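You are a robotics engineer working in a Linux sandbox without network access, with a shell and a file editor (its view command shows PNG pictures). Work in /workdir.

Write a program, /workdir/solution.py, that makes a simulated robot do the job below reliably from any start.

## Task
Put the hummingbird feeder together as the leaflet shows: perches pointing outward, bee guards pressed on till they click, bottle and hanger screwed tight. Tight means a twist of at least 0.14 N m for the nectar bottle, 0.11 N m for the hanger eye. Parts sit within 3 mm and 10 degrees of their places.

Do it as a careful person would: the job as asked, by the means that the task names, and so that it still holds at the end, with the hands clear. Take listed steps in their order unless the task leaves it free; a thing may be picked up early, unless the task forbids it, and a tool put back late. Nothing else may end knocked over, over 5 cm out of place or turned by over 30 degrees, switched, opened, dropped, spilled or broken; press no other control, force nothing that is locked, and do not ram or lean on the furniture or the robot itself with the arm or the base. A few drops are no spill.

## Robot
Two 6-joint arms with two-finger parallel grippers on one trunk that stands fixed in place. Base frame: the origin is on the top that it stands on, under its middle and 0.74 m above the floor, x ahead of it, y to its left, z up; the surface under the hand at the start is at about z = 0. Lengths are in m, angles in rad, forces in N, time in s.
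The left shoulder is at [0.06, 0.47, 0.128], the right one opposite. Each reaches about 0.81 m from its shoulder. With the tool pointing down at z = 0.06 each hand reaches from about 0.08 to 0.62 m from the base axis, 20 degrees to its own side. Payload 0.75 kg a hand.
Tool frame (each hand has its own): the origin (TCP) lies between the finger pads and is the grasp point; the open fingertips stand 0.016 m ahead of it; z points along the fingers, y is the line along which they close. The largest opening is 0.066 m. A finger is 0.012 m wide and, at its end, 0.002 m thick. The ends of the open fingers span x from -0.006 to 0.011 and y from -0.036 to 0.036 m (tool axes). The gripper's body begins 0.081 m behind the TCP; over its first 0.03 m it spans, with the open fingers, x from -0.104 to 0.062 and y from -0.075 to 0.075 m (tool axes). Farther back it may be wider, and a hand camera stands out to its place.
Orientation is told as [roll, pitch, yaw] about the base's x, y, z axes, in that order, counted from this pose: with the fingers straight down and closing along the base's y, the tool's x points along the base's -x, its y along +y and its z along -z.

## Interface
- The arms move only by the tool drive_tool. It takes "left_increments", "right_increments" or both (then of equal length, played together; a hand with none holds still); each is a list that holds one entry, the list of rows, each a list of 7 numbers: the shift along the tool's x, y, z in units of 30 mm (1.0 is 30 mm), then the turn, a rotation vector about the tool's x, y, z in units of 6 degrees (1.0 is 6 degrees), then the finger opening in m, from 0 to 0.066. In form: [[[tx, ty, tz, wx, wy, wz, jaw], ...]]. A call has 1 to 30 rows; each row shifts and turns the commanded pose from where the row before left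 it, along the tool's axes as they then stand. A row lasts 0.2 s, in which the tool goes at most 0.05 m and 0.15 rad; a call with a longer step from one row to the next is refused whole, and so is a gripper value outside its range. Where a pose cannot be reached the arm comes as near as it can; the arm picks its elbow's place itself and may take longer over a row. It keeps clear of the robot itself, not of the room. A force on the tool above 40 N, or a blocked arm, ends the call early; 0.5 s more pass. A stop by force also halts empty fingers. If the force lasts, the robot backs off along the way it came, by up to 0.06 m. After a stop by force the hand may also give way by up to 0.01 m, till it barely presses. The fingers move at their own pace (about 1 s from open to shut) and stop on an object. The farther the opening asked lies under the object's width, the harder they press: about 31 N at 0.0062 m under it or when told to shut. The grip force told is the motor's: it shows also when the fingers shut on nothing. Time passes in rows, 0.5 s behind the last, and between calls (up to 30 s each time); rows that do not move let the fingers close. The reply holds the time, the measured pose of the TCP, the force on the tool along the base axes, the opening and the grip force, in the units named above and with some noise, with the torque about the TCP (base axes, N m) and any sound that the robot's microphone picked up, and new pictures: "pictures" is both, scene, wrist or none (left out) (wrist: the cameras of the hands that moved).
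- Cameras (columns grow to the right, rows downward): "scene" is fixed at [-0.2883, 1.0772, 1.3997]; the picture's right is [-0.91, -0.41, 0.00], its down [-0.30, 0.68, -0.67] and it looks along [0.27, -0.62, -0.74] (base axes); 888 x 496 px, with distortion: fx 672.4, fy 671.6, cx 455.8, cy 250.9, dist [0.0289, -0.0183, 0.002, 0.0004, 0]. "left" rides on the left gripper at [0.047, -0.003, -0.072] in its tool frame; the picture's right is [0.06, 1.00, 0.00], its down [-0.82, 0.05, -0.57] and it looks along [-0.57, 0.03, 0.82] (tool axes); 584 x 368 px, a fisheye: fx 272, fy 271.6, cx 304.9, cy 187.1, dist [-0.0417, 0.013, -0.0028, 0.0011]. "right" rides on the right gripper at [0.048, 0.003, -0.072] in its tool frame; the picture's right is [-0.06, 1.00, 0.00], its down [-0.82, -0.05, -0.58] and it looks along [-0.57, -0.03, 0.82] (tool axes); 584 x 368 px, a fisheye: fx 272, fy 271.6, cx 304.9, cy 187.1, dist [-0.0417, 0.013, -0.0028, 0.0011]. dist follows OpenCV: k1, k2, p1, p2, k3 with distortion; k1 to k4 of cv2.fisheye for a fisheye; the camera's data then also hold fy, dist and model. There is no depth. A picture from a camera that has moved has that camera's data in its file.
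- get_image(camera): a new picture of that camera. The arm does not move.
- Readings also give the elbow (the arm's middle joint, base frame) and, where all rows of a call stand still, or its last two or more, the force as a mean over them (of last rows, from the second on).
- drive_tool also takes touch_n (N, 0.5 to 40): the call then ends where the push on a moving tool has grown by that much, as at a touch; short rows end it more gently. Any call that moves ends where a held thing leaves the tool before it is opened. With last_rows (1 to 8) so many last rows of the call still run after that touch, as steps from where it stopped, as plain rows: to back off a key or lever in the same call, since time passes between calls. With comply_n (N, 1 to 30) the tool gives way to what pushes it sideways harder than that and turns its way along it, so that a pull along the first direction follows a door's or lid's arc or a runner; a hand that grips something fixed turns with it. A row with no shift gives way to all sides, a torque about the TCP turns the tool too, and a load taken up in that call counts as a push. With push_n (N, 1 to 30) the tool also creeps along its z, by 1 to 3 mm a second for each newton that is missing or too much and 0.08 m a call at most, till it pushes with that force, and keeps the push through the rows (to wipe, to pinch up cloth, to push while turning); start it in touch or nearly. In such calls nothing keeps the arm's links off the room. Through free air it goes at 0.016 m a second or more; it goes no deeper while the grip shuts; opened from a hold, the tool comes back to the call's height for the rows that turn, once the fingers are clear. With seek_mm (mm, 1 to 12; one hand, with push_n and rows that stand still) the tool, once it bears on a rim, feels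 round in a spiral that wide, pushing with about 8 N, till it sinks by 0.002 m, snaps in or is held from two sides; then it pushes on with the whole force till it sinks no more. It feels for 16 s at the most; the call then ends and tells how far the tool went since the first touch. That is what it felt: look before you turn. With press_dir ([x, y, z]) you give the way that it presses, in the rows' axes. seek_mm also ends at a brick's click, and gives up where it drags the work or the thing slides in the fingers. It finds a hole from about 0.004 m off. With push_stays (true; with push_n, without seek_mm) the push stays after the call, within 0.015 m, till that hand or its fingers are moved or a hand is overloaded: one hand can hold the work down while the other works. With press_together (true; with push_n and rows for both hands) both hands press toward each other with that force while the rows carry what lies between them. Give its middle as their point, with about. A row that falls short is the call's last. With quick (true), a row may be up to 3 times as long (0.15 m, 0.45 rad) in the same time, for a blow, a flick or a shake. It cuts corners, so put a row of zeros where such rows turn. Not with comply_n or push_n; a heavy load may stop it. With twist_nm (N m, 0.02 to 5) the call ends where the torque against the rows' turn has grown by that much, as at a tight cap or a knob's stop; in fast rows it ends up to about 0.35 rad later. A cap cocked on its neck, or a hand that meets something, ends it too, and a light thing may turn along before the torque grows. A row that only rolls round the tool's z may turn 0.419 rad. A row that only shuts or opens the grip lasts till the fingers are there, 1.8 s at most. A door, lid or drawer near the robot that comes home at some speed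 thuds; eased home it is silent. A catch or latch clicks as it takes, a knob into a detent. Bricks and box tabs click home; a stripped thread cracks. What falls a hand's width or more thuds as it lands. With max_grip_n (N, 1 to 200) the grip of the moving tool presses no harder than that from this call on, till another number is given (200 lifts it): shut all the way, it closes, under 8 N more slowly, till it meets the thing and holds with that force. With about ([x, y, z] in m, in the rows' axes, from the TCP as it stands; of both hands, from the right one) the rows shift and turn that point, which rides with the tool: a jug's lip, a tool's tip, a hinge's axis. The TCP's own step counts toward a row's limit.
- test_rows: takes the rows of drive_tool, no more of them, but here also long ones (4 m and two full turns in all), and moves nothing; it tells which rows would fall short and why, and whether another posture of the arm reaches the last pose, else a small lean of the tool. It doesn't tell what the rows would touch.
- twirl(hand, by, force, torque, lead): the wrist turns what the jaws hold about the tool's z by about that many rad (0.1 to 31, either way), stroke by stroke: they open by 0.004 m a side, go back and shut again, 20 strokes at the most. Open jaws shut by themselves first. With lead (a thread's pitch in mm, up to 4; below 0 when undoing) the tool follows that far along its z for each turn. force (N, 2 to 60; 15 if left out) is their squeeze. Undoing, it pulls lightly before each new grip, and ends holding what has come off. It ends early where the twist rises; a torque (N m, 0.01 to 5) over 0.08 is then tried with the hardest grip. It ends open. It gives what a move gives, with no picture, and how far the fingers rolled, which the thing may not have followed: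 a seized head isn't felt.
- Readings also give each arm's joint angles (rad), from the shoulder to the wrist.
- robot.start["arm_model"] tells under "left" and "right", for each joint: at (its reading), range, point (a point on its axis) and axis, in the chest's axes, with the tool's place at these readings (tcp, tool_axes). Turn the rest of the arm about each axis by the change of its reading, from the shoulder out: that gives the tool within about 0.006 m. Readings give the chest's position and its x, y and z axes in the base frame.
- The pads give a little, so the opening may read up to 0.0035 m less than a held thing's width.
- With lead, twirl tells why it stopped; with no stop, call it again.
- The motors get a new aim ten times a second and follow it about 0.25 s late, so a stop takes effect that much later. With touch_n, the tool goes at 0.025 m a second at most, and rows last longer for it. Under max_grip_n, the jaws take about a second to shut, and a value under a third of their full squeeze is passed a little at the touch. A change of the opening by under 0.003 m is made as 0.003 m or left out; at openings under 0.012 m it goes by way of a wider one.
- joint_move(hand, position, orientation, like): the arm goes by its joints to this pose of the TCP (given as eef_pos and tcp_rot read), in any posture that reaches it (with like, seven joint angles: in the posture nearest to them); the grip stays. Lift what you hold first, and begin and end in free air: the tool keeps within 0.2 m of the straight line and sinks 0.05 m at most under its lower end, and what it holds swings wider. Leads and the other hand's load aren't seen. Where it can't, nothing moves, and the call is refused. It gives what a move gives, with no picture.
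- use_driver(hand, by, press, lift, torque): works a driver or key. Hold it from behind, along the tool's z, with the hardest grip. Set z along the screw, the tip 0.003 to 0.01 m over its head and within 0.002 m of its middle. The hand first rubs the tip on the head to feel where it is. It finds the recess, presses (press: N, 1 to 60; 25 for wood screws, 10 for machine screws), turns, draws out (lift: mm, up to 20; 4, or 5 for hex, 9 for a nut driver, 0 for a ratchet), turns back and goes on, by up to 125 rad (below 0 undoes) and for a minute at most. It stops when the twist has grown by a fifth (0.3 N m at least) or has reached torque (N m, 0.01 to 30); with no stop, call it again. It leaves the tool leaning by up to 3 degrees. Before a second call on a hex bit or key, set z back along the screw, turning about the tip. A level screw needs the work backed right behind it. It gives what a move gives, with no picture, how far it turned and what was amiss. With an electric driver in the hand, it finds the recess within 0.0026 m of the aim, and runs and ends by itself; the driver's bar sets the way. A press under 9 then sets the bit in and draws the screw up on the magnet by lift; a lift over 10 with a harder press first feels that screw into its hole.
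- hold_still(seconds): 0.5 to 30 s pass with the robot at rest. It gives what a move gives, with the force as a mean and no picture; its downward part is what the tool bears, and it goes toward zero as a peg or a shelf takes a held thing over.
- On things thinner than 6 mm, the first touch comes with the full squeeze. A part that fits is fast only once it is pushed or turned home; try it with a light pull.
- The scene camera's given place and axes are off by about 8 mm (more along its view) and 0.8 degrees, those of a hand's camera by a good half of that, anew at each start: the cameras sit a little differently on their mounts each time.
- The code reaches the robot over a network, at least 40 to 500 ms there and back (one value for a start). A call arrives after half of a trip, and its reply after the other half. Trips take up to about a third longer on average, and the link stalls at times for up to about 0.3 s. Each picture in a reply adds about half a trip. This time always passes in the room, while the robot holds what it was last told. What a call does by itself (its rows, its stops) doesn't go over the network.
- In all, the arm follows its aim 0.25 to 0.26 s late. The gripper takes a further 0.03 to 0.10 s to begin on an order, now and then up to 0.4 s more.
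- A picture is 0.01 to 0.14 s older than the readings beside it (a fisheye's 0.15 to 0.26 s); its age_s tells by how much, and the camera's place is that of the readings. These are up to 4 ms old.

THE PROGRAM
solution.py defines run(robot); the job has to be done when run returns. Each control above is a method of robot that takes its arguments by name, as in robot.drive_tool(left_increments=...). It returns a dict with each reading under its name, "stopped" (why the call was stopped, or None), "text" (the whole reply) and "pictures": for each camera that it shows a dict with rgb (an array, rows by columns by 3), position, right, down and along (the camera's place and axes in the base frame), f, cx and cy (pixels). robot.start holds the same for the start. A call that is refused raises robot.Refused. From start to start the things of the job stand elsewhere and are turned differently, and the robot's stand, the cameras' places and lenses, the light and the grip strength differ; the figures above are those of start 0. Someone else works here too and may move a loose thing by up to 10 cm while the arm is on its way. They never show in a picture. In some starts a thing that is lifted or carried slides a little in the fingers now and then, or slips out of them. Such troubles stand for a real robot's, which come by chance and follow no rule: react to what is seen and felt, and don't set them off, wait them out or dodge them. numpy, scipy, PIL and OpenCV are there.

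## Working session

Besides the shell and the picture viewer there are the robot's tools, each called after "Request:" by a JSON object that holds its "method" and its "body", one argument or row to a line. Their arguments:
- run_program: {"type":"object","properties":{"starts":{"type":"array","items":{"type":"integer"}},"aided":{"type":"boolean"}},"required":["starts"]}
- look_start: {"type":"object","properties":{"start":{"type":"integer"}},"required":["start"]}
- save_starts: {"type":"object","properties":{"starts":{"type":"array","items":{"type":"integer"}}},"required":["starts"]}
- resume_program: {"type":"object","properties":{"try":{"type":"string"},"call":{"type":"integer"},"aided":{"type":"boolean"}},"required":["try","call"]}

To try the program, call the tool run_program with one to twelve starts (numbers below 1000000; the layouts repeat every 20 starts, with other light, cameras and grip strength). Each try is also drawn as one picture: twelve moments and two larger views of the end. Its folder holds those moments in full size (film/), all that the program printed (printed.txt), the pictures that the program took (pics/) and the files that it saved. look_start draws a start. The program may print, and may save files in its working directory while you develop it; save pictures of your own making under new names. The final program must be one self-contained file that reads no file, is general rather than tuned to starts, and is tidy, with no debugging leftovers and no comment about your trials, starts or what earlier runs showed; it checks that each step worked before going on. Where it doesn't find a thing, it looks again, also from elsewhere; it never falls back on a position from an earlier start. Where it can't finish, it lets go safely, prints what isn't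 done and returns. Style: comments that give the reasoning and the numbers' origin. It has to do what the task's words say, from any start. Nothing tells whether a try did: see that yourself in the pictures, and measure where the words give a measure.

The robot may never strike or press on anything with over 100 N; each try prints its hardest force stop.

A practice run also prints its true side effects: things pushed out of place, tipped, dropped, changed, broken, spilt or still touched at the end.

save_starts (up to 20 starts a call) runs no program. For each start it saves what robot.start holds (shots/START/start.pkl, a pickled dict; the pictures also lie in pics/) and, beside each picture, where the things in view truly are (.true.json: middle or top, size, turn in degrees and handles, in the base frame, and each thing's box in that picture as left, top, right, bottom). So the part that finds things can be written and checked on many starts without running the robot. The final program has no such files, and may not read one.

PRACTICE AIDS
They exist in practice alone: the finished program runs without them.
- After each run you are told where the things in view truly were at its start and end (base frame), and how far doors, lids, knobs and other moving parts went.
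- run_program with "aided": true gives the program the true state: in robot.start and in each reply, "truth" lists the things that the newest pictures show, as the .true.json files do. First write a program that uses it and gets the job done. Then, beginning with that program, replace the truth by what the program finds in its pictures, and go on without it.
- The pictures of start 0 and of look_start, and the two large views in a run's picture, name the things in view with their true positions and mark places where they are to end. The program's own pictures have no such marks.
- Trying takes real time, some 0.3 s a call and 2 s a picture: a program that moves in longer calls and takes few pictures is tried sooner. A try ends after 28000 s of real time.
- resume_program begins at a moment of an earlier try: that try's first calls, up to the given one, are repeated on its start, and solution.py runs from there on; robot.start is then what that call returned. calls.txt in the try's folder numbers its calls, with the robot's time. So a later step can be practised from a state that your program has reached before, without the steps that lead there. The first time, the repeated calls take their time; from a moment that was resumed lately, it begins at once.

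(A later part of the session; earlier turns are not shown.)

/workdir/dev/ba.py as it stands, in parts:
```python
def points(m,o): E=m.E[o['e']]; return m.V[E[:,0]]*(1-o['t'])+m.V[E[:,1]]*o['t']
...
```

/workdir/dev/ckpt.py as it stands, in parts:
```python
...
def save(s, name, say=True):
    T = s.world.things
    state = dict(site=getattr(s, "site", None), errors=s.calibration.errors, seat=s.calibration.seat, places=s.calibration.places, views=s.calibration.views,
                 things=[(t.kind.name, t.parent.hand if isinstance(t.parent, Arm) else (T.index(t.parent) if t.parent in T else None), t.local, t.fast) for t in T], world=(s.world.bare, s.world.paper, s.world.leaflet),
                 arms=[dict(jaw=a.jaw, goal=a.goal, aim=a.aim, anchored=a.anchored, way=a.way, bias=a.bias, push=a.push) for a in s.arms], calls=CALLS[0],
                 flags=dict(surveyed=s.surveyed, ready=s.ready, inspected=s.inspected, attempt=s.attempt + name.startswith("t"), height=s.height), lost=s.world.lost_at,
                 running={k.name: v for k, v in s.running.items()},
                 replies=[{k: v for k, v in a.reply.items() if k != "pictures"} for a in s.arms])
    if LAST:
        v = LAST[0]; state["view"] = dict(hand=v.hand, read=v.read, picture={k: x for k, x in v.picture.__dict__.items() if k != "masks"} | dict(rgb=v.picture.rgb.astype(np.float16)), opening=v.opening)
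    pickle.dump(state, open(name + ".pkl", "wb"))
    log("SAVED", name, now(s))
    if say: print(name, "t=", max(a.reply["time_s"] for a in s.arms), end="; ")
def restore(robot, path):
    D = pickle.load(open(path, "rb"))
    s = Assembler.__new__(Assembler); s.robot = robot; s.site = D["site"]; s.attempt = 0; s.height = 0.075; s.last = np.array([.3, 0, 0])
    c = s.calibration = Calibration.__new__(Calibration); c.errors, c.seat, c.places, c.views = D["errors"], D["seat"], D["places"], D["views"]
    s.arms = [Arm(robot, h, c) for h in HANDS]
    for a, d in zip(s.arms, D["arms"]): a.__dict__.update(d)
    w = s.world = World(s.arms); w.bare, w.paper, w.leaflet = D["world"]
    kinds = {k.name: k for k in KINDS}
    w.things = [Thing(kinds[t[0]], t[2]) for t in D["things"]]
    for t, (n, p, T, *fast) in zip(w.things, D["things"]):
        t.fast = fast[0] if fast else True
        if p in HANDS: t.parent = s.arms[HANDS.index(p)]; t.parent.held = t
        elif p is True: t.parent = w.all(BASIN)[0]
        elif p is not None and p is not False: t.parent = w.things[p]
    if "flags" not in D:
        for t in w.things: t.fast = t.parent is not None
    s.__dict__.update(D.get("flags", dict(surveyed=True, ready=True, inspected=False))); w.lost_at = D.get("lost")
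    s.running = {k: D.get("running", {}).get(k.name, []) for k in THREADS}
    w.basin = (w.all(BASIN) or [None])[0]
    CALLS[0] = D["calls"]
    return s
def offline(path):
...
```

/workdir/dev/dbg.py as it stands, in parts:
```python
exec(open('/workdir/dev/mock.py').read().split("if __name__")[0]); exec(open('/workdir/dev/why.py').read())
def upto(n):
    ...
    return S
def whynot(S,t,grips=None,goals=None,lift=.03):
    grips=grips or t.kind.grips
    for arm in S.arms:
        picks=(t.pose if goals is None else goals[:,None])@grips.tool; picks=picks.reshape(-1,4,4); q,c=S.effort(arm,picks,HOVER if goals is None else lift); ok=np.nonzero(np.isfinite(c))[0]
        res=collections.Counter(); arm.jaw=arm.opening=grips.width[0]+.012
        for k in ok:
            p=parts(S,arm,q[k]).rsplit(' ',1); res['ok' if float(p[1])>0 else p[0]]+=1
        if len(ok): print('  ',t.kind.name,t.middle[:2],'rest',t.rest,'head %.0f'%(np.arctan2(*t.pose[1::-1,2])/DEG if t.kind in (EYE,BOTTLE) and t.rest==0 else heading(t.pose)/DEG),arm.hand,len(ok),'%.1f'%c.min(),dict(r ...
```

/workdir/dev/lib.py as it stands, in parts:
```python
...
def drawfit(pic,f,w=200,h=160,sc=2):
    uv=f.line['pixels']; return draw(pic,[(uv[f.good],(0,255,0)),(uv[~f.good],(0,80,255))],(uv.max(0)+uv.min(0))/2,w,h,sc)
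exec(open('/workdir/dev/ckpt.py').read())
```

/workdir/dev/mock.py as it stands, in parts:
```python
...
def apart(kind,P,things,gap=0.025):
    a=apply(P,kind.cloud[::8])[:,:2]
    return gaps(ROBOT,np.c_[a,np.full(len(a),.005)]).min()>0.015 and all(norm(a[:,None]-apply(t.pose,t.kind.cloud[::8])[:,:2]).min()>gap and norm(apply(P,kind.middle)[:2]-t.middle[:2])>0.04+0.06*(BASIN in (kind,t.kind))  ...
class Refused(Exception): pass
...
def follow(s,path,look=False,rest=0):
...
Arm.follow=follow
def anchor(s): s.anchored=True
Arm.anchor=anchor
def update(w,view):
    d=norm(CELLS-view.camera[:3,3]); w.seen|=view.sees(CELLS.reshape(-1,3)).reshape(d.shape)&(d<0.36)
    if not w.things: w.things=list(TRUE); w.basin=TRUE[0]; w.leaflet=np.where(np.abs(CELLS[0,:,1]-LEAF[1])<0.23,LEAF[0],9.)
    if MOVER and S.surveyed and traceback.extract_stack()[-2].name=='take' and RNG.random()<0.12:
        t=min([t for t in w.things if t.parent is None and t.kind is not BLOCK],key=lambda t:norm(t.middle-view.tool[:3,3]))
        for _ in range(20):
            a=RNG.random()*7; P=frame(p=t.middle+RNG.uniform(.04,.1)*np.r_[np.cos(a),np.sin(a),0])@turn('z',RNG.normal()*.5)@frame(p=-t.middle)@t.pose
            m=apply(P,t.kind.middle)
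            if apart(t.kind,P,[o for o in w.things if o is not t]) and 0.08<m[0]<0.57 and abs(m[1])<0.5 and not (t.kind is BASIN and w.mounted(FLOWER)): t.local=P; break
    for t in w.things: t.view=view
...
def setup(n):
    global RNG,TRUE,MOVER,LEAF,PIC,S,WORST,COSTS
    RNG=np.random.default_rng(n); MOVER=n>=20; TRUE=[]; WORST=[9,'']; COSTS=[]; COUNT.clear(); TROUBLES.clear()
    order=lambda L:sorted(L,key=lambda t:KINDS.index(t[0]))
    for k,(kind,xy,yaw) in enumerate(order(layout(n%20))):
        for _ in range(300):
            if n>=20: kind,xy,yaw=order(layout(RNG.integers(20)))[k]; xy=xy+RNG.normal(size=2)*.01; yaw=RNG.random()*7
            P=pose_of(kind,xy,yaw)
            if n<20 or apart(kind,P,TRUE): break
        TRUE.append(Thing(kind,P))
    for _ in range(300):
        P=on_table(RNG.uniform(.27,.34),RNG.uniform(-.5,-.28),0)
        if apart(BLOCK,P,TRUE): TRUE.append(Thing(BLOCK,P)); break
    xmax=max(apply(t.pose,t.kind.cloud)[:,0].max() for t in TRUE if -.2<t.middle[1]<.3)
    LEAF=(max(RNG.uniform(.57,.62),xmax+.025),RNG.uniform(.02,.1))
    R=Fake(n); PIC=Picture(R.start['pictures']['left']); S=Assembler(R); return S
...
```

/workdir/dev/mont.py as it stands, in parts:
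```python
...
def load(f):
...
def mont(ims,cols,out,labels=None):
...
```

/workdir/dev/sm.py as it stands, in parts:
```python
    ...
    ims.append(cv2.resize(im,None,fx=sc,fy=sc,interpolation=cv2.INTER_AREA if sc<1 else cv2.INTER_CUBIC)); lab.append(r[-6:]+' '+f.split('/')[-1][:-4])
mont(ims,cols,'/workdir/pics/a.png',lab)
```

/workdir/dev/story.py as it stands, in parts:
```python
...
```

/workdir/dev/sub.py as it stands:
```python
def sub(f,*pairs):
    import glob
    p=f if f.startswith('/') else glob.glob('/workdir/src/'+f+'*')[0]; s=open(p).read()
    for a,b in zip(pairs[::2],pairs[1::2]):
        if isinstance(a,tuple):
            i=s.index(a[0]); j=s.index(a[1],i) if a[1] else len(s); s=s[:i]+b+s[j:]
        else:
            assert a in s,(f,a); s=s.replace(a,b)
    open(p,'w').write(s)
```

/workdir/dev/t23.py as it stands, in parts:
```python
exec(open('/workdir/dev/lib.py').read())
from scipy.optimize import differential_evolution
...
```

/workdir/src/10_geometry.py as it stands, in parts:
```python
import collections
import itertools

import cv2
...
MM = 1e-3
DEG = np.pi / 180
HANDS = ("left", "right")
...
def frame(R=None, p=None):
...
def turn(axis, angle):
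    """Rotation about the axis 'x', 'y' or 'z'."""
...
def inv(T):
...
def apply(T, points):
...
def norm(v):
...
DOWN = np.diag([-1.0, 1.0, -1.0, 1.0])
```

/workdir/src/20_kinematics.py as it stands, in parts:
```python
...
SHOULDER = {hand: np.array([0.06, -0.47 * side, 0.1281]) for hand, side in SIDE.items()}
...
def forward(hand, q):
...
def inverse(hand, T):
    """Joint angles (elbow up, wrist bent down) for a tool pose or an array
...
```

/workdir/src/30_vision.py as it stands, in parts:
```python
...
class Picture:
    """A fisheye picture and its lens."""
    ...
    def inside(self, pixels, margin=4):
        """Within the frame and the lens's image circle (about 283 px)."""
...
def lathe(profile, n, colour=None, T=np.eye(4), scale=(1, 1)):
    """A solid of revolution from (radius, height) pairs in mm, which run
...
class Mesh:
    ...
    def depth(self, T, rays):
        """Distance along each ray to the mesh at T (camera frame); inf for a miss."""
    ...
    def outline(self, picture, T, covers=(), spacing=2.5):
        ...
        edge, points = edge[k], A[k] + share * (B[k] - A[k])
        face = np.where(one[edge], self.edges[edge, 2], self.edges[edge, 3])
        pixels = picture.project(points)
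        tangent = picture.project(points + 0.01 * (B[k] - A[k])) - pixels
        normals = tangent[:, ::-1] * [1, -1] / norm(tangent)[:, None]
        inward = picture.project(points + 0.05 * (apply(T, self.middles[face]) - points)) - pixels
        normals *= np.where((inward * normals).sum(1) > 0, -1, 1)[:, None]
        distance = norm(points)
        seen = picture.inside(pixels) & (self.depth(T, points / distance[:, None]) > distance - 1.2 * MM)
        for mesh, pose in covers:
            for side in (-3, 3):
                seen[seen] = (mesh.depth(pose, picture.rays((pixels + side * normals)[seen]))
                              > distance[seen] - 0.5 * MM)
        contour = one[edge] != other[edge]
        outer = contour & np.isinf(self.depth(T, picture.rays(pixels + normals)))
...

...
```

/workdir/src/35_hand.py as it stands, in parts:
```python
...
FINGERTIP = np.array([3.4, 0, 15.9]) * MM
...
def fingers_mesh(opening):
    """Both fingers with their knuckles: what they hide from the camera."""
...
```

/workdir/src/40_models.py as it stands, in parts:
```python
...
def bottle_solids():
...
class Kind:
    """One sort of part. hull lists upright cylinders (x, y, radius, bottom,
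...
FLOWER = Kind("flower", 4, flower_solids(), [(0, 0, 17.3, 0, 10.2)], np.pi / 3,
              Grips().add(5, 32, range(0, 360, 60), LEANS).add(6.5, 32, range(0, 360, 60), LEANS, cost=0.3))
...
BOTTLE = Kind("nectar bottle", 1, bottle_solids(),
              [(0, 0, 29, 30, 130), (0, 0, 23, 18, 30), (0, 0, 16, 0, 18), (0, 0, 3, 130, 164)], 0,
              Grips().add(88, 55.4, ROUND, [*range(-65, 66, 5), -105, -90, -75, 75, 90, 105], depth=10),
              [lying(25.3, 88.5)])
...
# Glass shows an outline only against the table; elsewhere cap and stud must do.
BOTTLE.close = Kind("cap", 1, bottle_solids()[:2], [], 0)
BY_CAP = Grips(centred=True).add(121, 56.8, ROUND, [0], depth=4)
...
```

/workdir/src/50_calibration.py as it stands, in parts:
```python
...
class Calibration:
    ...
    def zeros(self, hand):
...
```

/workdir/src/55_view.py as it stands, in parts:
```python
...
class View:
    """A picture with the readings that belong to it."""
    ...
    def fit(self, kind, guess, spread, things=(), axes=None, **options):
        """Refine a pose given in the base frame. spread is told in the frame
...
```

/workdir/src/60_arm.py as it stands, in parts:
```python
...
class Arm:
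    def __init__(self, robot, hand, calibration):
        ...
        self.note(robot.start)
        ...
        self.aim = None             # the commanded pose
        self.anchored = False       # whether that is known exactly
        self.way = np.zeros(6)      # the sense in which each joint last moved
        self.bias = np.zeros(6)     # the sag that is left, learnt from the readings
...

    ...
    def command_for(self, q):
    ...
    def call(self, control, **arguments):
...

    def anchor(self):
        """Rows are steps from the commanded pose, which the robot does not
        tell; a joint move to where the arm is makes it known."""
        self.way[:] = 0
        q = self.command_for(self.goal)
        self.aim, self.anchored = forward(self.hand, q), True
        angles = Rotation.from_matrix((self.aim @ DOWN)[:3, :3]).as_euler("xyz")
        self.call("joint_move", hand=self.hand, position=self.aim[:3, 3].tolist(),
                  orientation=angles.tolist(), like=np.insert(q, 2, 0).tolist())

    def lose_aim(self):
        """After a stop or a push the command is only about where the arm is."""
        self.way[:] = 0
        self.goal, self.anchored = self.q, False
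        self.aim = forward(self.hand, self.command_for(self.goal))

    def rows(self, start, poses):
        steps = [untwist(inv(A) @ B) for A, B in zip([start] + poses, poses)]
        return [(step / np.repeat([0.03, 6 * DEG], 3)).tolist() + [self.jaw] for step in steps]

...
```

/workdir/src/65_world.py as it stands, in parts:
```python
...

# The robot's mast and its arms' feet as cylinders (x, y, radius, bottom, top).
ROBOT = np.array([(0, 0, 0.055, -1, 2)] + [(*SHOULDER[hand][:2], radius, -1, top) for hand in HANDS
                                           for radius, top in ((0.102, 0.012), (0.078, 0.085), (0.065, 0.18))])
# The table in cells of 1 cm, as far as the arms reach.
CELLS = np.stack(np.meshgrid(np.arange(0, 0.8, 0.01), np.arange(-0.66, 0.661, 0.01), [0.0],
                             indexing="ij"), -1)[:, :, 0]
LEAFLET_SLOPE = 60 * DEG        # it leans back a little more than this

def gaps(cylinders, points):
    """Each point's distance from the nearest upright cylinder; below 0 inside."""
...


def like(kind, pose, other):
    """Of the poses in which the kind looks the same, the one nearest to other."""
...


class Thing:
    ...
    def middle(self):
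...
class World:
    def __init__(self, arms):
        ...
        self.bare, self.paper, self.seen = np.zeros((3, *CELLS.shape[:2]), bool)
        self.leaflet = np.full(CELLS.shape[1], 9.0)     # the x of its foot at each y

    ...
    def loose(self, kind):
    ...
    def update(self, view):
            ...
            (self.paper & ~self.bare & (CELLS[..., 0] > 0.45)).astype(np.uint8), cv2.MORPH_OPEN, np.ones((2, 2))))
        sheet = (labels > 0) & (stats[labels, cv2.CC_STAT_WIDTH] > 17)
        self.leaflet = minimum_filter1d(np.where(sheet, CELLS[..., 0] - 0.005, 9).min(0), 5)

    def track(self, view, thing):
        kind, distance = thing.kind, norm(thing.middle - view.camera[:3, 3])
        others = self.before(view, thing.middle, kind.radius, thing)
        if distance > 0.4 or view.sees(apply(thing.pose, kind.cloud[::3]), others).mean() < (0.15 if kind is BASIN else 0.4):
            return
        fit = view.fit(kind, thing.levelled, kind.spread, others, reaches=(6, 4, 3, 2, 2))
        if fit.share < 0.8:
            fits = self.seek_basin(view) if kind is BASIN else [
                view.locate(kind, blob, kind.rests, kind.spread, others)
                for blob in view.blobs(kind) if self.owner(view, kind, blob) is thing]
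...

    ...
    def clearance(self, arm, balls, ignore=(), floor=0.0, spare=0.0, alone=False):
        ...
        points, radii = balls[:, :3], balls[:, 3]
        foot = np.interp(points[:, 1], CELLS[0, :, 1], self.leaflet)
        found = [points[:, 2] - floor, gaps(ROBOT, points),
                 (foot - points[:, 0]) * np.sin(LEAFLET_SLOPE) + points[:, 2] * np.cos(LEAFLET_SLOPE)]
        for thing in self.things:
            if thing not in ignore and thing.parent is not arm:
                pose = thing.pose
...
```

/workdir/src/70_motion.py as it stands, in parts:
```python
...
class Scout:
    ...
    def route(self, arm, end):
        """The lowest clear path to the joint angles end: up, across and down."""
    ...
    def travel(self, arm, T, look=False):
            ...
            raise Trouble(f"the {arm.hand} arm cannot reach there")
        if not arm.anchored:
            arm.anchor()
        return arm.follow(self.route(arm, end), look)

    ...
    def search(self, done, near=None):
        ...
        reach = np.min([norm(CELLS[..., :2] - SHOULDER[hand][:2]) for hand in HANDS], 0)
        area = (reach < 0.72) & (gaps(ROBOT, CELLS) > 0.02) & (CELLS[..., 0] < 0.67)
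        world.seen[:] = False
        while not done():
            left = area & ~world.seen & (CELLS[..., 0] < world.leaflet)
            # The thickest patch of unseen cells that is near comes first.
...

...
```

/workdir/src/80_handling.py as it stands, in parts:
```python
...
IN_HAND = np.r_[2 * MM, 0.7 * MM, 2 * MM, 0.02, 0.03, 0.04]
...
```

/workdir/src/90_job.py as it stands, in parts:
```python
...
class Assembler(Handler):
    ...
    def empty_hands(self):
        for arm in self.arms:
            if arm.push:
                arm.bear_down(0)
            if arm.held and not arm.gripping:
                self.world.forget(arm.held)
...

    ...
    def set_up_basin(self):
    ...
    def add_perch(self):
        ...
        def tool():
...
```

View /workdir/runs/021_start35/film.png

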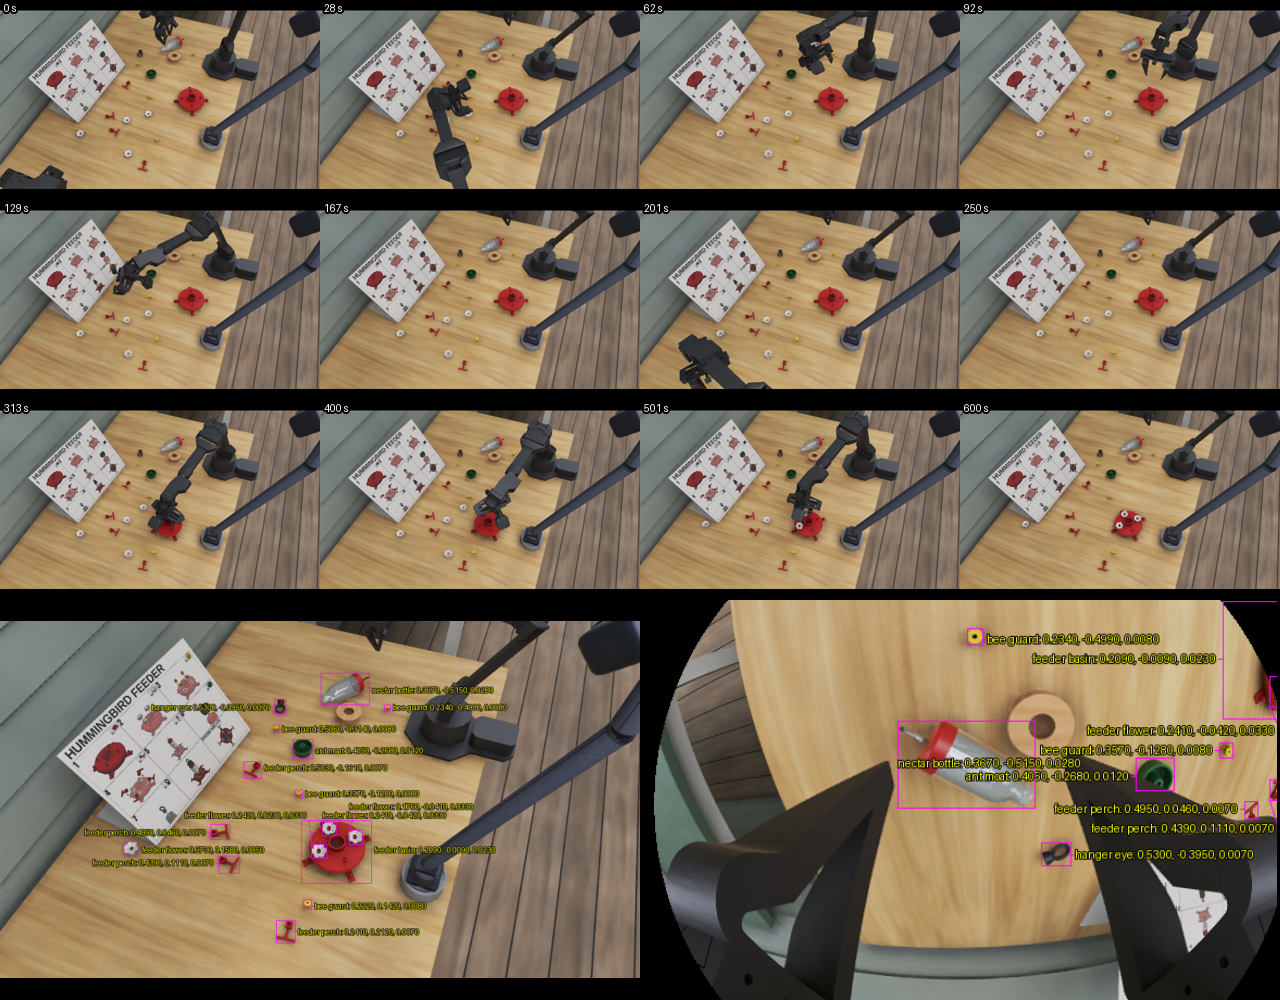

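```bash
cd /workdir && cat dev/why.py; cat > dev/t24.py <<'E'
exec(open('/workdir/dev/lib.py').read()); exec(open('/workdir/dev/why.py').read())
src=open('/workdir/dev/dbg.py').read(); exec(src[src.index('def whynot'):])
S=offline('runs/021_start35/t169.pkl'); w=S.world
print([(round(y,2),round(x,3)) for y,x in zip(CELLS[0,:,1].tolist(),w.leaflet.tolist()) if x<9])
t=w.loose(FLOWER)[0]; whynot(S,t)
ims=[]
for r in range(30,40):
    f=sorted(glob.glob(f'runs/021_start{r}/s*set_up_basin.pkl'))[0]; bare,paper,leaf=pickle.load(open(f,'rb'))['world']
    im=np.zeros((*bare.shape,3),np.uint8); im[bare]=(150,110,60); im[paper&~bare]=255; im[paper&bare]=(200,170,130)
    for j,x in enumerate(leaf):
        if x<1: im[int(round(x*100-.5)),j]=(255,0,0)
    ims.append(cv2.resize(im[::-1,::-1][:45],None,fx=5,fy=5,interpolation=cv2.INTER_NEAREST))
mont(ims,2,'/workdir/pics/a.png',[str(r) for r in range(30,40)])
E
python3 dev/t24.py
```

```text
def parts(s,arm,q):
    b=arm.balls(q); P,R=b[:,:3],b[:,3]; w=s.world
    foot=np.interp(P[:,1],CELLS[0,:,1],w.leaflet); o=s.other(arm); ob=arm_balls(o.hand,o.q,finger_balls(o.opening)[::4])
    d=dict(floor=(P[:,2]-R).min(),mast=(gaps(ROBOT[:1],P)-R).min(),feet=(gaps(ROBOT[1:],P)-R).min(),leaf=((foot-P[:,0])*np.sin(LEAFLET_SLOPE)+P[:,2]*np.cos(LEAFLET_SLOPE)-R).min(),other=((norm(P[:,None]-ob[:,:3])-ob[:,3]).min(1)-.01-R).min())
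    for t in w.things:
        if t.parent is not arm: d[t.kind.name]=min(d.get(t.kind.name,9),(gaps(t.kind.hull,apply(inv(t.pose),P))-R).min())
    k=min(d,key=d.get); return '%s %.0f'%(k,d[k]*1e3)
def explain(s,arm,end):
    print(arm.hand,'from',arm.goal,parts(s,arm,arm.goal),'to',end,parts(s,arm,end),forward(arm.hand,end)[:3,3])
    for h in (s.height,.17,.25):
        up,down=s.raised(arm,arm.goal,h),s.raised(arm,end,h)[::-1]
        worst=lambda path:min((parts(s,arm,q) for q in path),key=lambda x:float(x.split()[-1]))
        print('  h',h,'up',worst(up),'down',worst(down),'sweep',worst(arm.sweep(up[-1],down[0])))
[(-0.32, 0.755), (-0.31, 0.695), (-0.3, 0.585), (-0.29, 0.585), (-0.28, 0.585), (-0.27, 0.585), (-0.26, 0.585), (-0.25, 0.585), (-0.24, 0.585), (-0.23, 0.585), (-0.22, 0.585), (-0.21, 0.595), (-0.2, 0.595), (-0.19, 0.595), (-0.18, 0.595), (-0.17, 0.595), (-0.16, 0.595), (-0.15, 0.595), (-0.14, 0.595), (-0.13, 0.595), (-0.12, 0.595), (-0.11, 0.605), (-0.1, 0.605), (-0.09, 0.605), (-0.08, 0.605), (-0.07, 0.605), (-0.06, 0.605), (-0.05, 0.615), (-0.04, 0.615), (-0.03, 0.615), (-0.02, 0.615), (-0.01, 0.615), (0.0, 0.615), (0.01, 0.615), (0.02, 0.615), (0.03, 0.615), (0.04, 0.625), (0.05, 0.625), (0.06, 0.625), (0.07, 0.625), (0.08, 0.625), (0.09, 0.625), (0.1, 0.625), (0.11, 0.625), (0.12, 0.635), (0.13, 0.635), (0.14, 0.635), (0.15, 0.635)]
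   flower [0.67 0.16] rest 0 head 12 left 18 1.7 {'leaf': 16, 'floor': 2}
```

View /workdir/pics/a.png

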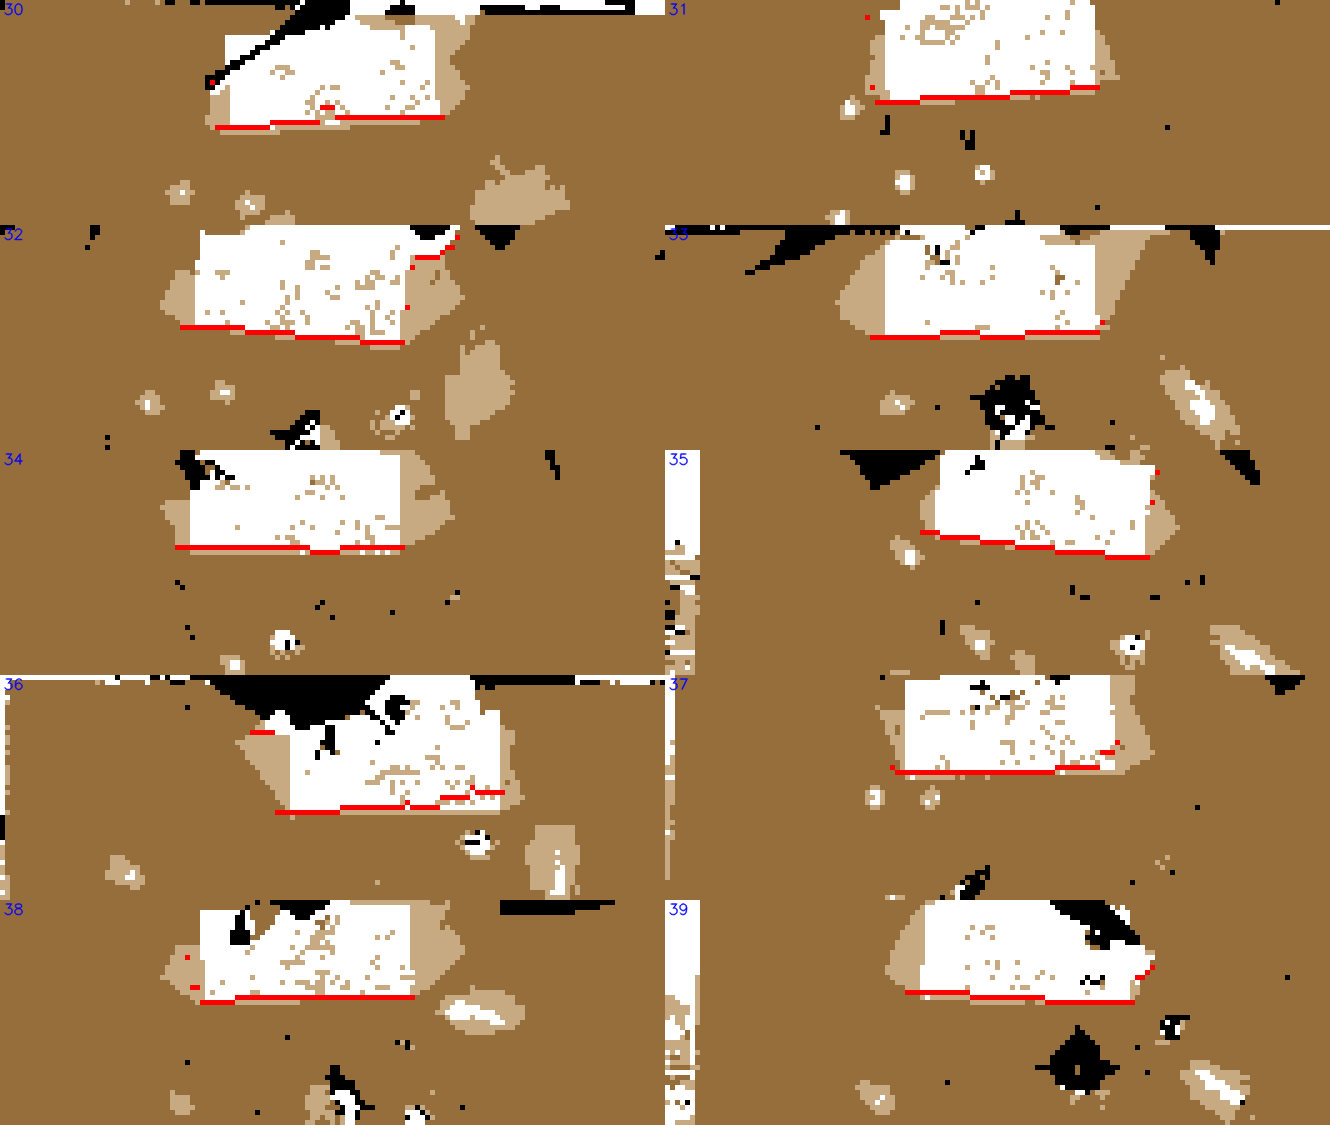

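```bash
cd /workdir && python3 dev/story.py 021 | cut -c1-420; for s in 30 36 37 38; do echo "== $s"; awk '/^STEP add_moat/{p=1} /^STEP add_eye/{p=0} p' runs/021_start$s/log.txt | grep -v "SAVED\|^review" | cut -c1-130 | head -16; done
```

```text
30 st ba fl fl fl ~ fl ~ ~ ~ ~ gu gu Pg gu gu pe pe pe pe bo [!the nectar bottle cannot be made out 1187.9] bo [!the nectar bottle cannot be made out 1219.6] bo ~ ~ ~ ~ x ~ ~ x x ~ x ~ ~ {thud} Tb [!the nectar bottle is not where it was 1433.2] bo Tb 0.49 mo ~ ey Te 0.26 in 2428.7
31 st ba fl fl fl fl gu gu Pg gu gu pe ~ pe pe pe bo ~ ~ ~ Tb 0.34 mo ey ~ ~ ~ ~ ~ ~ x ~ ~ ~ ~ ~ ~ {thud} Te [!the hanger eye is not where it was 1558.8] ey ~ ~ Te 0.27 in 2151.9
32 st (gone bee) ba fl fl fl fl gu gu gu gu ~ x x x x x x x [!the bee guard does not go on 931.6] gu (gone bee) [!the bee guard is no longer there 954.8] gu pe [!the left arm stopped: out of reach 1022.5] pe [!the left arm stopped: out of reach 1032.7] pe [!the left arm stopped: out of reach 1044.4] pe [!the left arm stopped: out of reach 1054.2] 1054.2
33 st ba fl fl fl fl gu ~ gu gu gu ~ Pg pe [!ot's body); the commanded pose is now the measured one 796.3] pe [!the left arm stopped: out of reach 805.4] pe [!the left arm stopped: out of reach 814.3] pe [!the left arm stopped: out of reach 825.2] pe [!the left arm stopped: out of reach 834.2] pe [!the left arm stopped: out of reach 843.1] 843.1
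34 st ba fl fl fl (gone flower) [!the flower is no longer there 456.8] fl fl gu gu gu gu pe pe pe pe bo Tb 0.52 mo ~ ey Te [!the grip on the hanger eye failed 1449.2] Te [!the grip on the hanger eye failed 1476.6] Te [!the grip on the hanger eye failed 1497.2] Te [!the grip on the hanger eye failed 1517.6] Te [!the grip on the hanger eye failed 1537.1] 1537.1
35 st ba fl fl (gone flower) [!the flower is no longer there 458.4] fl ~ fl fl [!the flower cannot be got at 577.3] fl [!the flower cannot be got at 581.1] fl [!the flower cannot be got at 586.7] fl [!the flower cannot be got at 591.6] fl [!the flower cannot be got at 595.2] 595.2
36 st ba fl fl fl fl gu gu gu ~ x ~ ~ ~ ~ ~ x ~ ~ x [!the right arm cannot reach there 907.6] gu gu ~ ~ pe pe pe pe bo [!the nectar bottle cannot be made out 1362.6] bo [!the nectar bottle cannot be made out 1394.4] bo ~ ~ Tb 0.43 mo ey Te 0.26 in 2265.3
37 st ba ba fl fl fl fl gu Pg gu ~ x x x x x gu Pg gu pe pe pe pe bo [!the nectar bottle is not between the fingers 1173.5] bo [!the nectar bottle is not between the fingers 1205.9] bo [!the nectar bottle cannot be made out 1227.7] bo ~ ~ Tb 0.47 mo x x x x x x x [!the ant moat does not go on 2028.8] mo [!the ant moat is not between the fingers 2113.1] mo [!the ant moat is not between the fingers 2159.2] 2159.2
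38 st ba ~ fl fl fl [!the flower is not between the fingers 475.1] fl (gone flower) [!the flower is no longer there 481.8] fl fl gu gu gu gu pe pe pe pe bo x Tb 0.36 mo ey ~ Te 0.28 in 1896.6
39 st ba ~ fl fl fl fl gu ~ x ~ ~ x gu ~ gu ~ x gu ~ x ~ ~ x [!the right arm cannot reach there 1006.2] gu pe pe pe pe x x bo [!there is no clear way for the right arm 1438.8] bo ~ Tb 0.57 mo ey Te 0.26 in 2271.2
== 30
STEP add_moat 1709.3
hover ant moat right cost 0.2 q [ 1.09  0.03  2.09 -0.    1.02 -0.74] True 186
  at grip share 0.95 off [ 0.616  0.224 -0.497] lag [-0.04   0.64  -0.301] z 0.1 187
  grip 0.0525 27.7
  held share 0.94 0.88 n 170  d [0.1 0.1 0.1] [-0.   0.  -0.7] TRUE d [ 8.  4. -1.] tilt 0/0 188
  held share 0.82 0.97 n 141 SLID from 0.08 14 d [-1.3 -0.6  1.3] [4.9 1.2 0.4] TRUE d [7. 3. 0.] tilt 5/5 189
  see nectar bottle share 0.71 0.63 n 49 tries 8 z 32.9 tilt [-3. -4.] d [-0.5 -0.3  0.8] 190
  line up [-2.168 32.429 44.842]
  held share 0.81 0.95 n 139  d [-0. -0.  0.] [0. 0. 0.] TRUE d [ 7.  4. -0.] tilt 0/0 191
  line up [ 1.327 -0.438 38.16 ]
  held share 0.81 0.94 n 139  d [-0. -0.  0.] [ 0.  0. -0.] TRUE d [8. 3. 0.] tilt 0/0 192
  line up [ 0.032  0.107 39.836]
  down [-0.067 -0.518 27.576] [4.2, 13.6, 4.4]
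  down [ 0.198 -0.83  -0.589] [2.9, 9.0, 2.6]
  see basin share 0.97 0.41 n 68 tries 1 z 1.9 tilt [-1.  0.] d [ 0.  -0.1  1.9] 193
  seated ant moat share 0.92 0.96 n 150 [-0.066 -1.119 -2.504] [0.2 0.2 0.2] 194
== 36
STEP add_moat 1608.4
hover ant moat right cost 0.2 q [ 0.43  0.35  1.61 -0.01  1.18 -0.61] True 210
  at grip share 0.96 off [-0.65  -0.458 -0.378] lag [-0.664 -0.798 -0.342] z 3.1 211
  grip 0.0526 28.5
  held share 0.98 0.88 n 168  d [-0.   0.1 -0. ] [ 0.  -0.2 -0.1] TRUE d [ 5.  2. -3.] tilt 0/0 212
  held share 0.98 0.92 n 169  d [ 0. -0.  0.] [ 0. -0.  0.] TRUE d [ 3. -2.  1.] tilt 1/0 213
  see nectar bottle share 0.66 0.82 n 46 tries 8 z 32.5 tilt [ 6. -3.] d [0.  0.2 0.5] 214
  line up [14.474 23.898 49.617]
  held share 0.98 0.94 n 169  d [ 0. -0.  0.] [0. 0. 0.] TRUE d [ 4. -2.  0.] tilt 1/0 215
  line up [ 0.645 -0.149 38.197]
  down [-0.416  0.6   27.571] [4.0, 12.2, 3.6]
  down [-0.285  1.067 -0.583] [4.1, 11.1, 3.2]
  see basin share 0.74 0.51 n 50 tries 8 z 1.1 tilt [-1. -1.] d [ 0.3 -0.4  1.1] 216
  seated ant moat share 0.99 0.96 n 159 [ 0.372  1.523 -2.626] [-1.1  0.1  0.5] 217
== 37
STEP add_moat 1435.0
hover ant moat right cost 1.9 q [ 0.86 -0.21  2.41  0.03  1.29  0.07] True 198
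  at grip share 1.00 off [-0.032 -0.3   -0.542] lag [-0.628 -0.442 -0.841] z 0.5 199
  grip 0.0531 29.5
  held share 0.99 0.99 n 179  d [-0.1  0.1  0.1] [-0.1 -0.1  0.2] TRUE d [-3.  1. -1.] tilt 1/1 200
  held share 0.99 0.99 n 179  d [-0.  0. -0.] [0. 0. 0.] TRUE d [-2. -0.  0.] tilt 0/0 201
  line up [17.04  17.36  43.832]
  held share 0.98 0.99 n 178  d [-0.  0. -0.] [ 0. -0.  0.] TRUE d [-2. -1.  1.] tilt 0/0 202
  line up [ 0.18   0.742 39.821]
  held share 0.95 0.99 n 172  d [-0.  0. -0.] [ 0. -0.  0.] TRUE d [-2. -0.  0.] tilt 0/0 203
  line up [-0.925  1.047 39.521]
  held share 0.96 0.99 n 173  d [-0.  0. -0.] [ 0. -0.  0.] TRUE d [-2. -1. -0.] tilt 0/1 204
  line up [-0.895  0.436 40.208]
  held share 0.97 0.99 n 175  d [-0.1  0.  -0. ] [ 0. -0.  0.] TRUE d [-2.  0.  1.] tilt 1/1 205
  line up [-1.883  1.521 43.127]
  held share 0.97 0.99 n 176  d [-0.1  0.  -0. ] [ 0. -0.  0.] TRUE d [-2. -1.  1.] tilt 1/1 206
== 38
STEP add_moat 1277.9
hover ant moat right cost 0.2 q [ 0.8   0.32  1.68 -0.    1.14 -1.03] True 161
  at grip share 0.99 off [-0.361  0.713  0.128] lag [ 0.439 -0.202 -0.299] z -0.7 162
  grip 0.0514 29.6
  held share 0.95 0.89 n 155  d [-0.1 -0.2  0. ] [-0.  -0.  -0.3] TRUE d [-5.  4.  1.] tilt 0/0 163
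  held share 0.96 0.96 n 156  d [-0.  0.  0.] [-0. -0. -0.] TRUE d [-8.  2. -1.] tilt 1/0 164
  see nectar bottle share 0.72 0.78 n 48 tries 8 z 33.7 tilt [-2.  4.] d [-0.1 -0.   1.7] 165
  line up [-8.667 26.507 47.726]
  held share 0.94 0.95 n 154  d [-0.  0. -0.] [-0. -0.  0.] TRUE d [-7.  3. -0.] tilt 0/0 166
  line up [-0.854  0.22  37.377]
  held share 0.91 0.96 n 149  d [-0. -0. -0.] [-0. -0.  0.] TRUE d [-8.  3. -0.] tilt 0/0 167
  line up [ 0.437 -0.026 38.544]
  down [-0.39  -0.081 28.773] [5.2, 12.2, 4.2]
  down [-0.154  0.735 -0.653] [3.0, 11.8, 4.5]
  see basin share 0.82 0.75 n 61 tries 1 z -0.2 tilt [-2.  0.] d [-1.3  0.5 -0.2] 168
  seated ant moat share 0.99 0.96 n 158 [-0.043  0.146 -1.106] [ 0.1 -0.1 -0. ] 169
```

```bash
cd /workdir && python3 - <<'E'
exec(open('/workdir/dev/sub.py').read())
sub('10','import collections\n','import collections\nimport contextlib\n')
sub('60','''        self.anchored = False       # whether that is known exactly
''','',
('    def anchor(self):','    def rows('),'''    def anchor(self):
        """Rows are steps from the commanded pose, which the robot does not
        tell, and which drifts by some millimetres in a hundred calls. A joint
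        move to where the arm is makes it known again."""
        self.way[:] = 0
        q = self.command_for(self.goal)
        self.aim = forward(self.hand, q)
        angles = Rotation.from_matrix((self.aim @ DOWN)[:3, :3]).as_euler("xyz")
        with contextlib.suppress(Trouble):
            self.call("joint_move", hand=self.hand, position=self.aim[:3, 3].tolist(),
                      orientation=angles.tolist(), like=np.insert(q, 2, 0).tolist())

    def lose_aim(self):
        """After a stop the command is only about where the arm is."""
        self.way[:] = 0
        self.goal = self.q
        self.aim = forward(self.hand, self.command_for(self.goal))

''')
sub('70','''        if not arm.anchored:
            arm.anchor()
        return arm.follow(self.route(arm, end), look)''','''        path = self.route(arm, end)
        arm.anchor()
        return arm.follow(path, look)''',
'''        for arm in self.arms:
            arm.anchor()
        for arm in self.arms:
            self.calibrate''','''        for arm in self.arms:
            self.calibrate''',
'(CELLS[..., 0] < 0.67)','(CELLS[..., 0] < 0.69)',
'(CELLS[..., 0] < world.leaflet)','(world.leaflet_gap(CELLS) > 0)')
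sub('65',('# The robot\'s mast and','# The table in cells'),'''# The robot's mast, and its arms' feet with the margin that it keeps from them
# (found with test_rows), as cylinders (x, y, radius, bottom, top).
ROBOT = np.array([(0, 0, 0.055, -1, 2)] + [(0.065, SHOULDER[hand][1], radius, -1, top) for hand in HANDS
                                           for radius, top in ((0.122, 0.072), (0.102, 0.088), (0.065, 0.18))])
''',
('def gaps(','def like('),'''def corner(a, b):
    """The distance from a solid that lies behind two faces at right angles,
    given the distances in front of each; below 0 inside."""
    return np.hypot(np.maximum(a, 0), np.maximum(b, 0)) + np.minimum(np.maximum(a, b), 0)


def gaps(cylinders, points):
    """Each point's distance from the nearest upright cylinder."""
    out = norm(points[..., None, :2] - cylinders[:, :2]) - cylinders[:, 2]
    over = np.maximum(cylinders[:, 3] - points[..., None, 2], points[..., None, 2] - cylinders[:, 4])
    return corner(out, over).min(-1)


''',
"self.leaflet = np.full(CELLS.shape[1], 9.0)     # the x of its foot at each y","self.leaflet = np.array([[0.0], [9.0]])     # y and x of points along its foot",
('        sheet = (labels > 0)','    def track('),'''        sheet = (labels > 0) & (stats[labels, cv2.CC_STAT_WIDTH] > 17)
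        foot = np.where(sheet, CELLS[..., 0] - 0.005, 9).min(0)
        front = foot < foot.min() + 0.08
        self.leaflet = np.array([CELLS[0, front, 1], minimum_filter1d(foot[front], 7)])

    def leaflet_gap(self, points):
        (x, y, z), (along, foot) = np.moveaxis(points, -1, 0), self.leaflet
        # Its ends are known to a cell.
        return corner((np.interp(y, along, foot) - x) * np.sin(LEAFLET_SLOPE) + z * np.cos(LEAFLET_SLOPE),
                      np.maximum(along[0] - y, y - along[-1]) - 0.01)

''',
('        foot = np.interp(points[:, 1]','        for thing in self.things:\n            if thing not in ignore'),'''        found = [points[:, 2] - floor, gaps(ROBOT, points), self.leaflet_gap(points)]
''')
sub('30','''        seen = picture.inside(pixels) & (self.depth(T, points / distance[:, None]) > distance - 1.2 * MM)
''','''        seen = picture.inside(pixels) & (self.depth(T, points / distance[:, None]) > distance - 1.2 * MM)
        seen &= np.array([colour is not None for colour in self.colours])[self.solid_of[face]]
''')
sub('40','''BOTTLE.close = Kind("cap", 1, bottle_solids()[:2], [], 0)''','''BOTTLE.close = Kind("cap", 1, bottle_solids()[:2] + [lathe([(0, 95), (27.5, 95), (27.5, 111.9), (0, 111.9)], 48)], [], 0)''')
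sub('/workdir/dev/why.py',"foot=np.interp(P[:,1],CELLS[0,:,1],w.leaflet); ","","((foot-P[:,0])*np.sin(LEAFLET_SLOPE)+P[:,2]*np.cos(LEAFLET_SLOPE)-R).min()","(w.leaflet_gap(P)-R).min()")
sub('/workdir/dev/ckpt.py',"anchored=a.anchored, ","",'''w.bare, w.paper, w.leaflet = D["world"]''','''w.bare, w.paper, w.leaflet = D["world"]
    if w.leaflet.ndim == 1: k = w.leaflet < w.leaflet.min() + .08; w.leaflet = np.array([CELLS[0, k, 1][2:-2], w.leaflet[k][2:-2]])''')
sub('/workdir/dev/mock.py',"def anchor(s): s.anchored=True","def anchor(s): s.robot.t+=1","w.leaflet=np.where(np.abs(CELLS[0,:,1]-LEAF[1])<0.23,LEAF[0],9.)","w.leaflet=np.array([[LEAF[1]-.21,LEAF[1]+.21],[LEAF[0]]*2])",
"and 0.08<m[0]<0.57 and abs(m[1])<0.5","and 0.05<m[0]<0.68 and abs(m[1])<0.58 and min(norm(m[:2]-SHOULDER[h][:2]) for h in HANDS)<.72 and w.leaflet_gap(apply(P,t.kind.cloud)).min()>.01",
"RNG.uniform(.02,.1))","RNG.uniform(-.09,.09))","if -.2<t.middle[1]<.3)","if -.3<t.middle[1]<.3)",
"return gaps(ROBOT,np.c_[a,np.full(len(a),.005)]).min()>0.015","return gaps(ROBOT,np.c_[a,np.full(len(a),.005)]).min()>-0.005")
E
cat > dev/views.py <<'E'
# offline views of any picture of a run
import json
def load_view(S,run,call,hand,opening):
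    d=json.load(open(f'/workdir/runs/{run}/pics/{call:03d}_{hand}.json')); d['rgb']=cv2.imread(f'/workdir/runs/{run}/pics/{call:03d}_{hand}.png')[...,::-1]
    U,_,V=np.linalg.svd(np.array([d['right'],d['down'],d['along']]).T)
    v=View.__new__(View); v.hand,v.calibration,v.opening,v.fingers,v.picture=hand,S.calibration,opening,fingers_mesh(opening),Picture(d)
    v.read=inverse(hand,frame(U@V,d['position'])@inv(S.calibration.seat[hand])); return v
_small={}
def call_of(run,snap):
    sm=lambda im:(lambda a:(a-a.mean())/a.std())(cv2.resize(im,(73,46),interpolation=cv2.INTER_AREA).astype(float))
    if run not in _small: _small[run]={f:sm(cv2.imread(f)[::-1,::-1]) for f in glob.glob(f'/workdir/runs/{run}/pics/*t.png')}
    a=sm(cv2.imread(glob.glob(f'/workdir/runs/{run}/snaps/{snap:03d}_*')[0]))
    f=max(_small[run],key=lambda f:(a*_small[run][f]).mean()); n,h=f.split('/')[-1][:-4].split('_'); return int(n),h
E
cat > dev/t25.py <<'E'
exec(open('/workdir/dev/lib.py').read()); exec(open('/workdir/dev/views.py').read())
ims=[];lab=[]
for r,snaps in ((30,(153,154)),(31,(138,139)),(34,(137,138)),(36,(202,203)),(37,(189,190))):
    run=f'021_start{r}'; S=offline(sorted(glob.glob(f'runs/{run}/s*add_perch.pkl'))[-1])
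    v=load_view(S,run,*call_of(run,snaps[0]),.054); v2=load_view(S,run,*call_of(run,snaps[1]),.054)
    G=[v.tool@inv(g) for g in BOTTLE.grips.tool[:33]]; guess=min(G,key=lambda P:abs(P[2,2]-np.cos(88.5*DEG)))
    guess=v.tool@frame(p=FINGERTIP)@turn('y',0)@frame(p=-FINGERTIP)@inv(v.tool)@guess
    print(r,'guess tilt %.1f'%(np.arccos(guess[2,2])/DEG))
    for shape in (BOTTLE.close,BOTTLE):
      for sw in (-.07,0,.07):
        g=v.tool@frame(p=FINGERTIP)@turn('y',sw)@frame(p=-FINGERTIP)@inv(v.tool)@guess
        f=v.fit(shape,g,IN_HAND*[1,1,1,1,2,1],axes=v.tool@frame(p=FINGERTIP),reaches=(8,5,3,2,2))
        print('  ',shape.name,sw,'share %.2f %.2f n %d tilt %.1f'%(f.share,f.inner,f.count,np.arccos(f.place[2,2])/DEG),(inv(v.tool)@f.place)[:3,3]*1e3)
        if sw==0: ims.append(drawfit(v.picture,f,220,360,1.7)); lab.append(f'{r} {shape.name}')
mont(ims,5,'/workdir/pics/a.png',lab)
E
python3 dev/t25.py
```

```text
30 guess tilt 89.0
   cap -0.07 share 0.69 0.09 n 107 tilt 83.3 [67.05 -0.11 67.74]
   cap 0 share 0.69 0.10 n 107 tilt 83.8 [67.99 -0.27 67.09]
   cap 0.07 share 0.68 0.09 n 106 tilt 84.4 [69.17 -0.45 66.25]
   nectar bottle -0.07 share 0.49 0.08 n 170 tilt 85.8 [71.54 -0.56 64.46]
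   nectar bottle 0 share 0.47 0.09 n 166 tilt 85.8 [71.55 -0.55 64.48]
   nectar bottle 0.07 share 0.47 0.08 n 166 tilt 86.1 [71.84 -0.5  64.2 ]
31 guess tilt 87.6
   cap -0.07 share 0.77 0.97 n 108 tilt 87.8 [66.16  0.29 68.05]
   cap 0 share 0.76 0.94 n 106 tilt 87.9 [66.42  0.27 67.88]
   cap 0.07 share 0.76 0.92 n 106 tilt 88.1 [66.69  0.27 67.7 ]
   nectar bottle -0.07 share 0.46 0.90 n 162 tilt 87.3 [64.91  0.52 68.85]
   nectar bottle 0 share 0.45 0.92 n 157 tilt 87.2 [64.86  0.43 68.89]
   nectar bottle 0.07 share 0.46 0.91 n 164 tilt 87.3 [64.91  0.47 68.85]
34 guess tilt 87.6
   cap -0.07 share 0.75 0.10 n 125 tilt 83.8 [61.82 -0.02 73.61]
   cap 0 share 0.93 0.96 n 145 tilt 88.1 [67.    0.33 66.55]
   cap 0.07 share 0.92 0.99 n 143 tilt 88.3 [67.45  0.32 66.24]
   nectar bottle -0.07 share 0.59 0.13 n 208 tilt 85.6 [65.18 -0.34 71.48]
   nectar bottle 0 share 0.59 0.99 n 209 tilt 87.7 [66.11  0.28 67.17]
   nectar bottle 0.07 share 0.62 0.99 n 218 tilt 88.0 [66.78 -0.1  66.69]
36 guess tilt 88.1
   cap -0.07 share 0.68 0.96 n 105 tilt 88.3 [71.8   0.88 61.82]
   cap 0 share 0.67 0.95 n 104 tilt 88.3 [71.98  0.87 61.68]
   cap 0.07 share 0.67 0.28 n 101 tilt 88.2 [68.54  1.15 63.49]
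   nectar bottle -0.07 share 0.43 0.55 n 150 tilt 87.0 [69.23  0.35 63.79]
   nectar bottle 0 share 0.41 0.54 n 144 tilt 87.0 [69.16  0.33 63.84]
   nectar bottle 0.07 share 0.55 0.16 n 188 tilt 88.9 [69.14  0.49 62.76]
37 guess tilt 88.4
   cap -0.07 share 0.75 0.09 n 118 tilt 85.3 [61.59 -0.32 73.34]
   cap 0 share 0.84 1.00 n 126 tilt 89.1 [66.08  0.02 66.9 ]
   cap 0.07 share 0.85 1.00 n 128 tilt 89.2 [66.37  0.03 66.7 ]
   nectar bottle -0.07 share 0.47 0.17 n 167 tilt 85.4 [61.8  -0.11 73.22]
   nectar bottle 0 share 0.46 0.99 n 161 tilt 88.2 [64.05 -0.03 68.26]
   nectar bottle 0.07 share 0.47 0.99 n 168 tilt 88.3 [64.18 -0.12 68.17]
```

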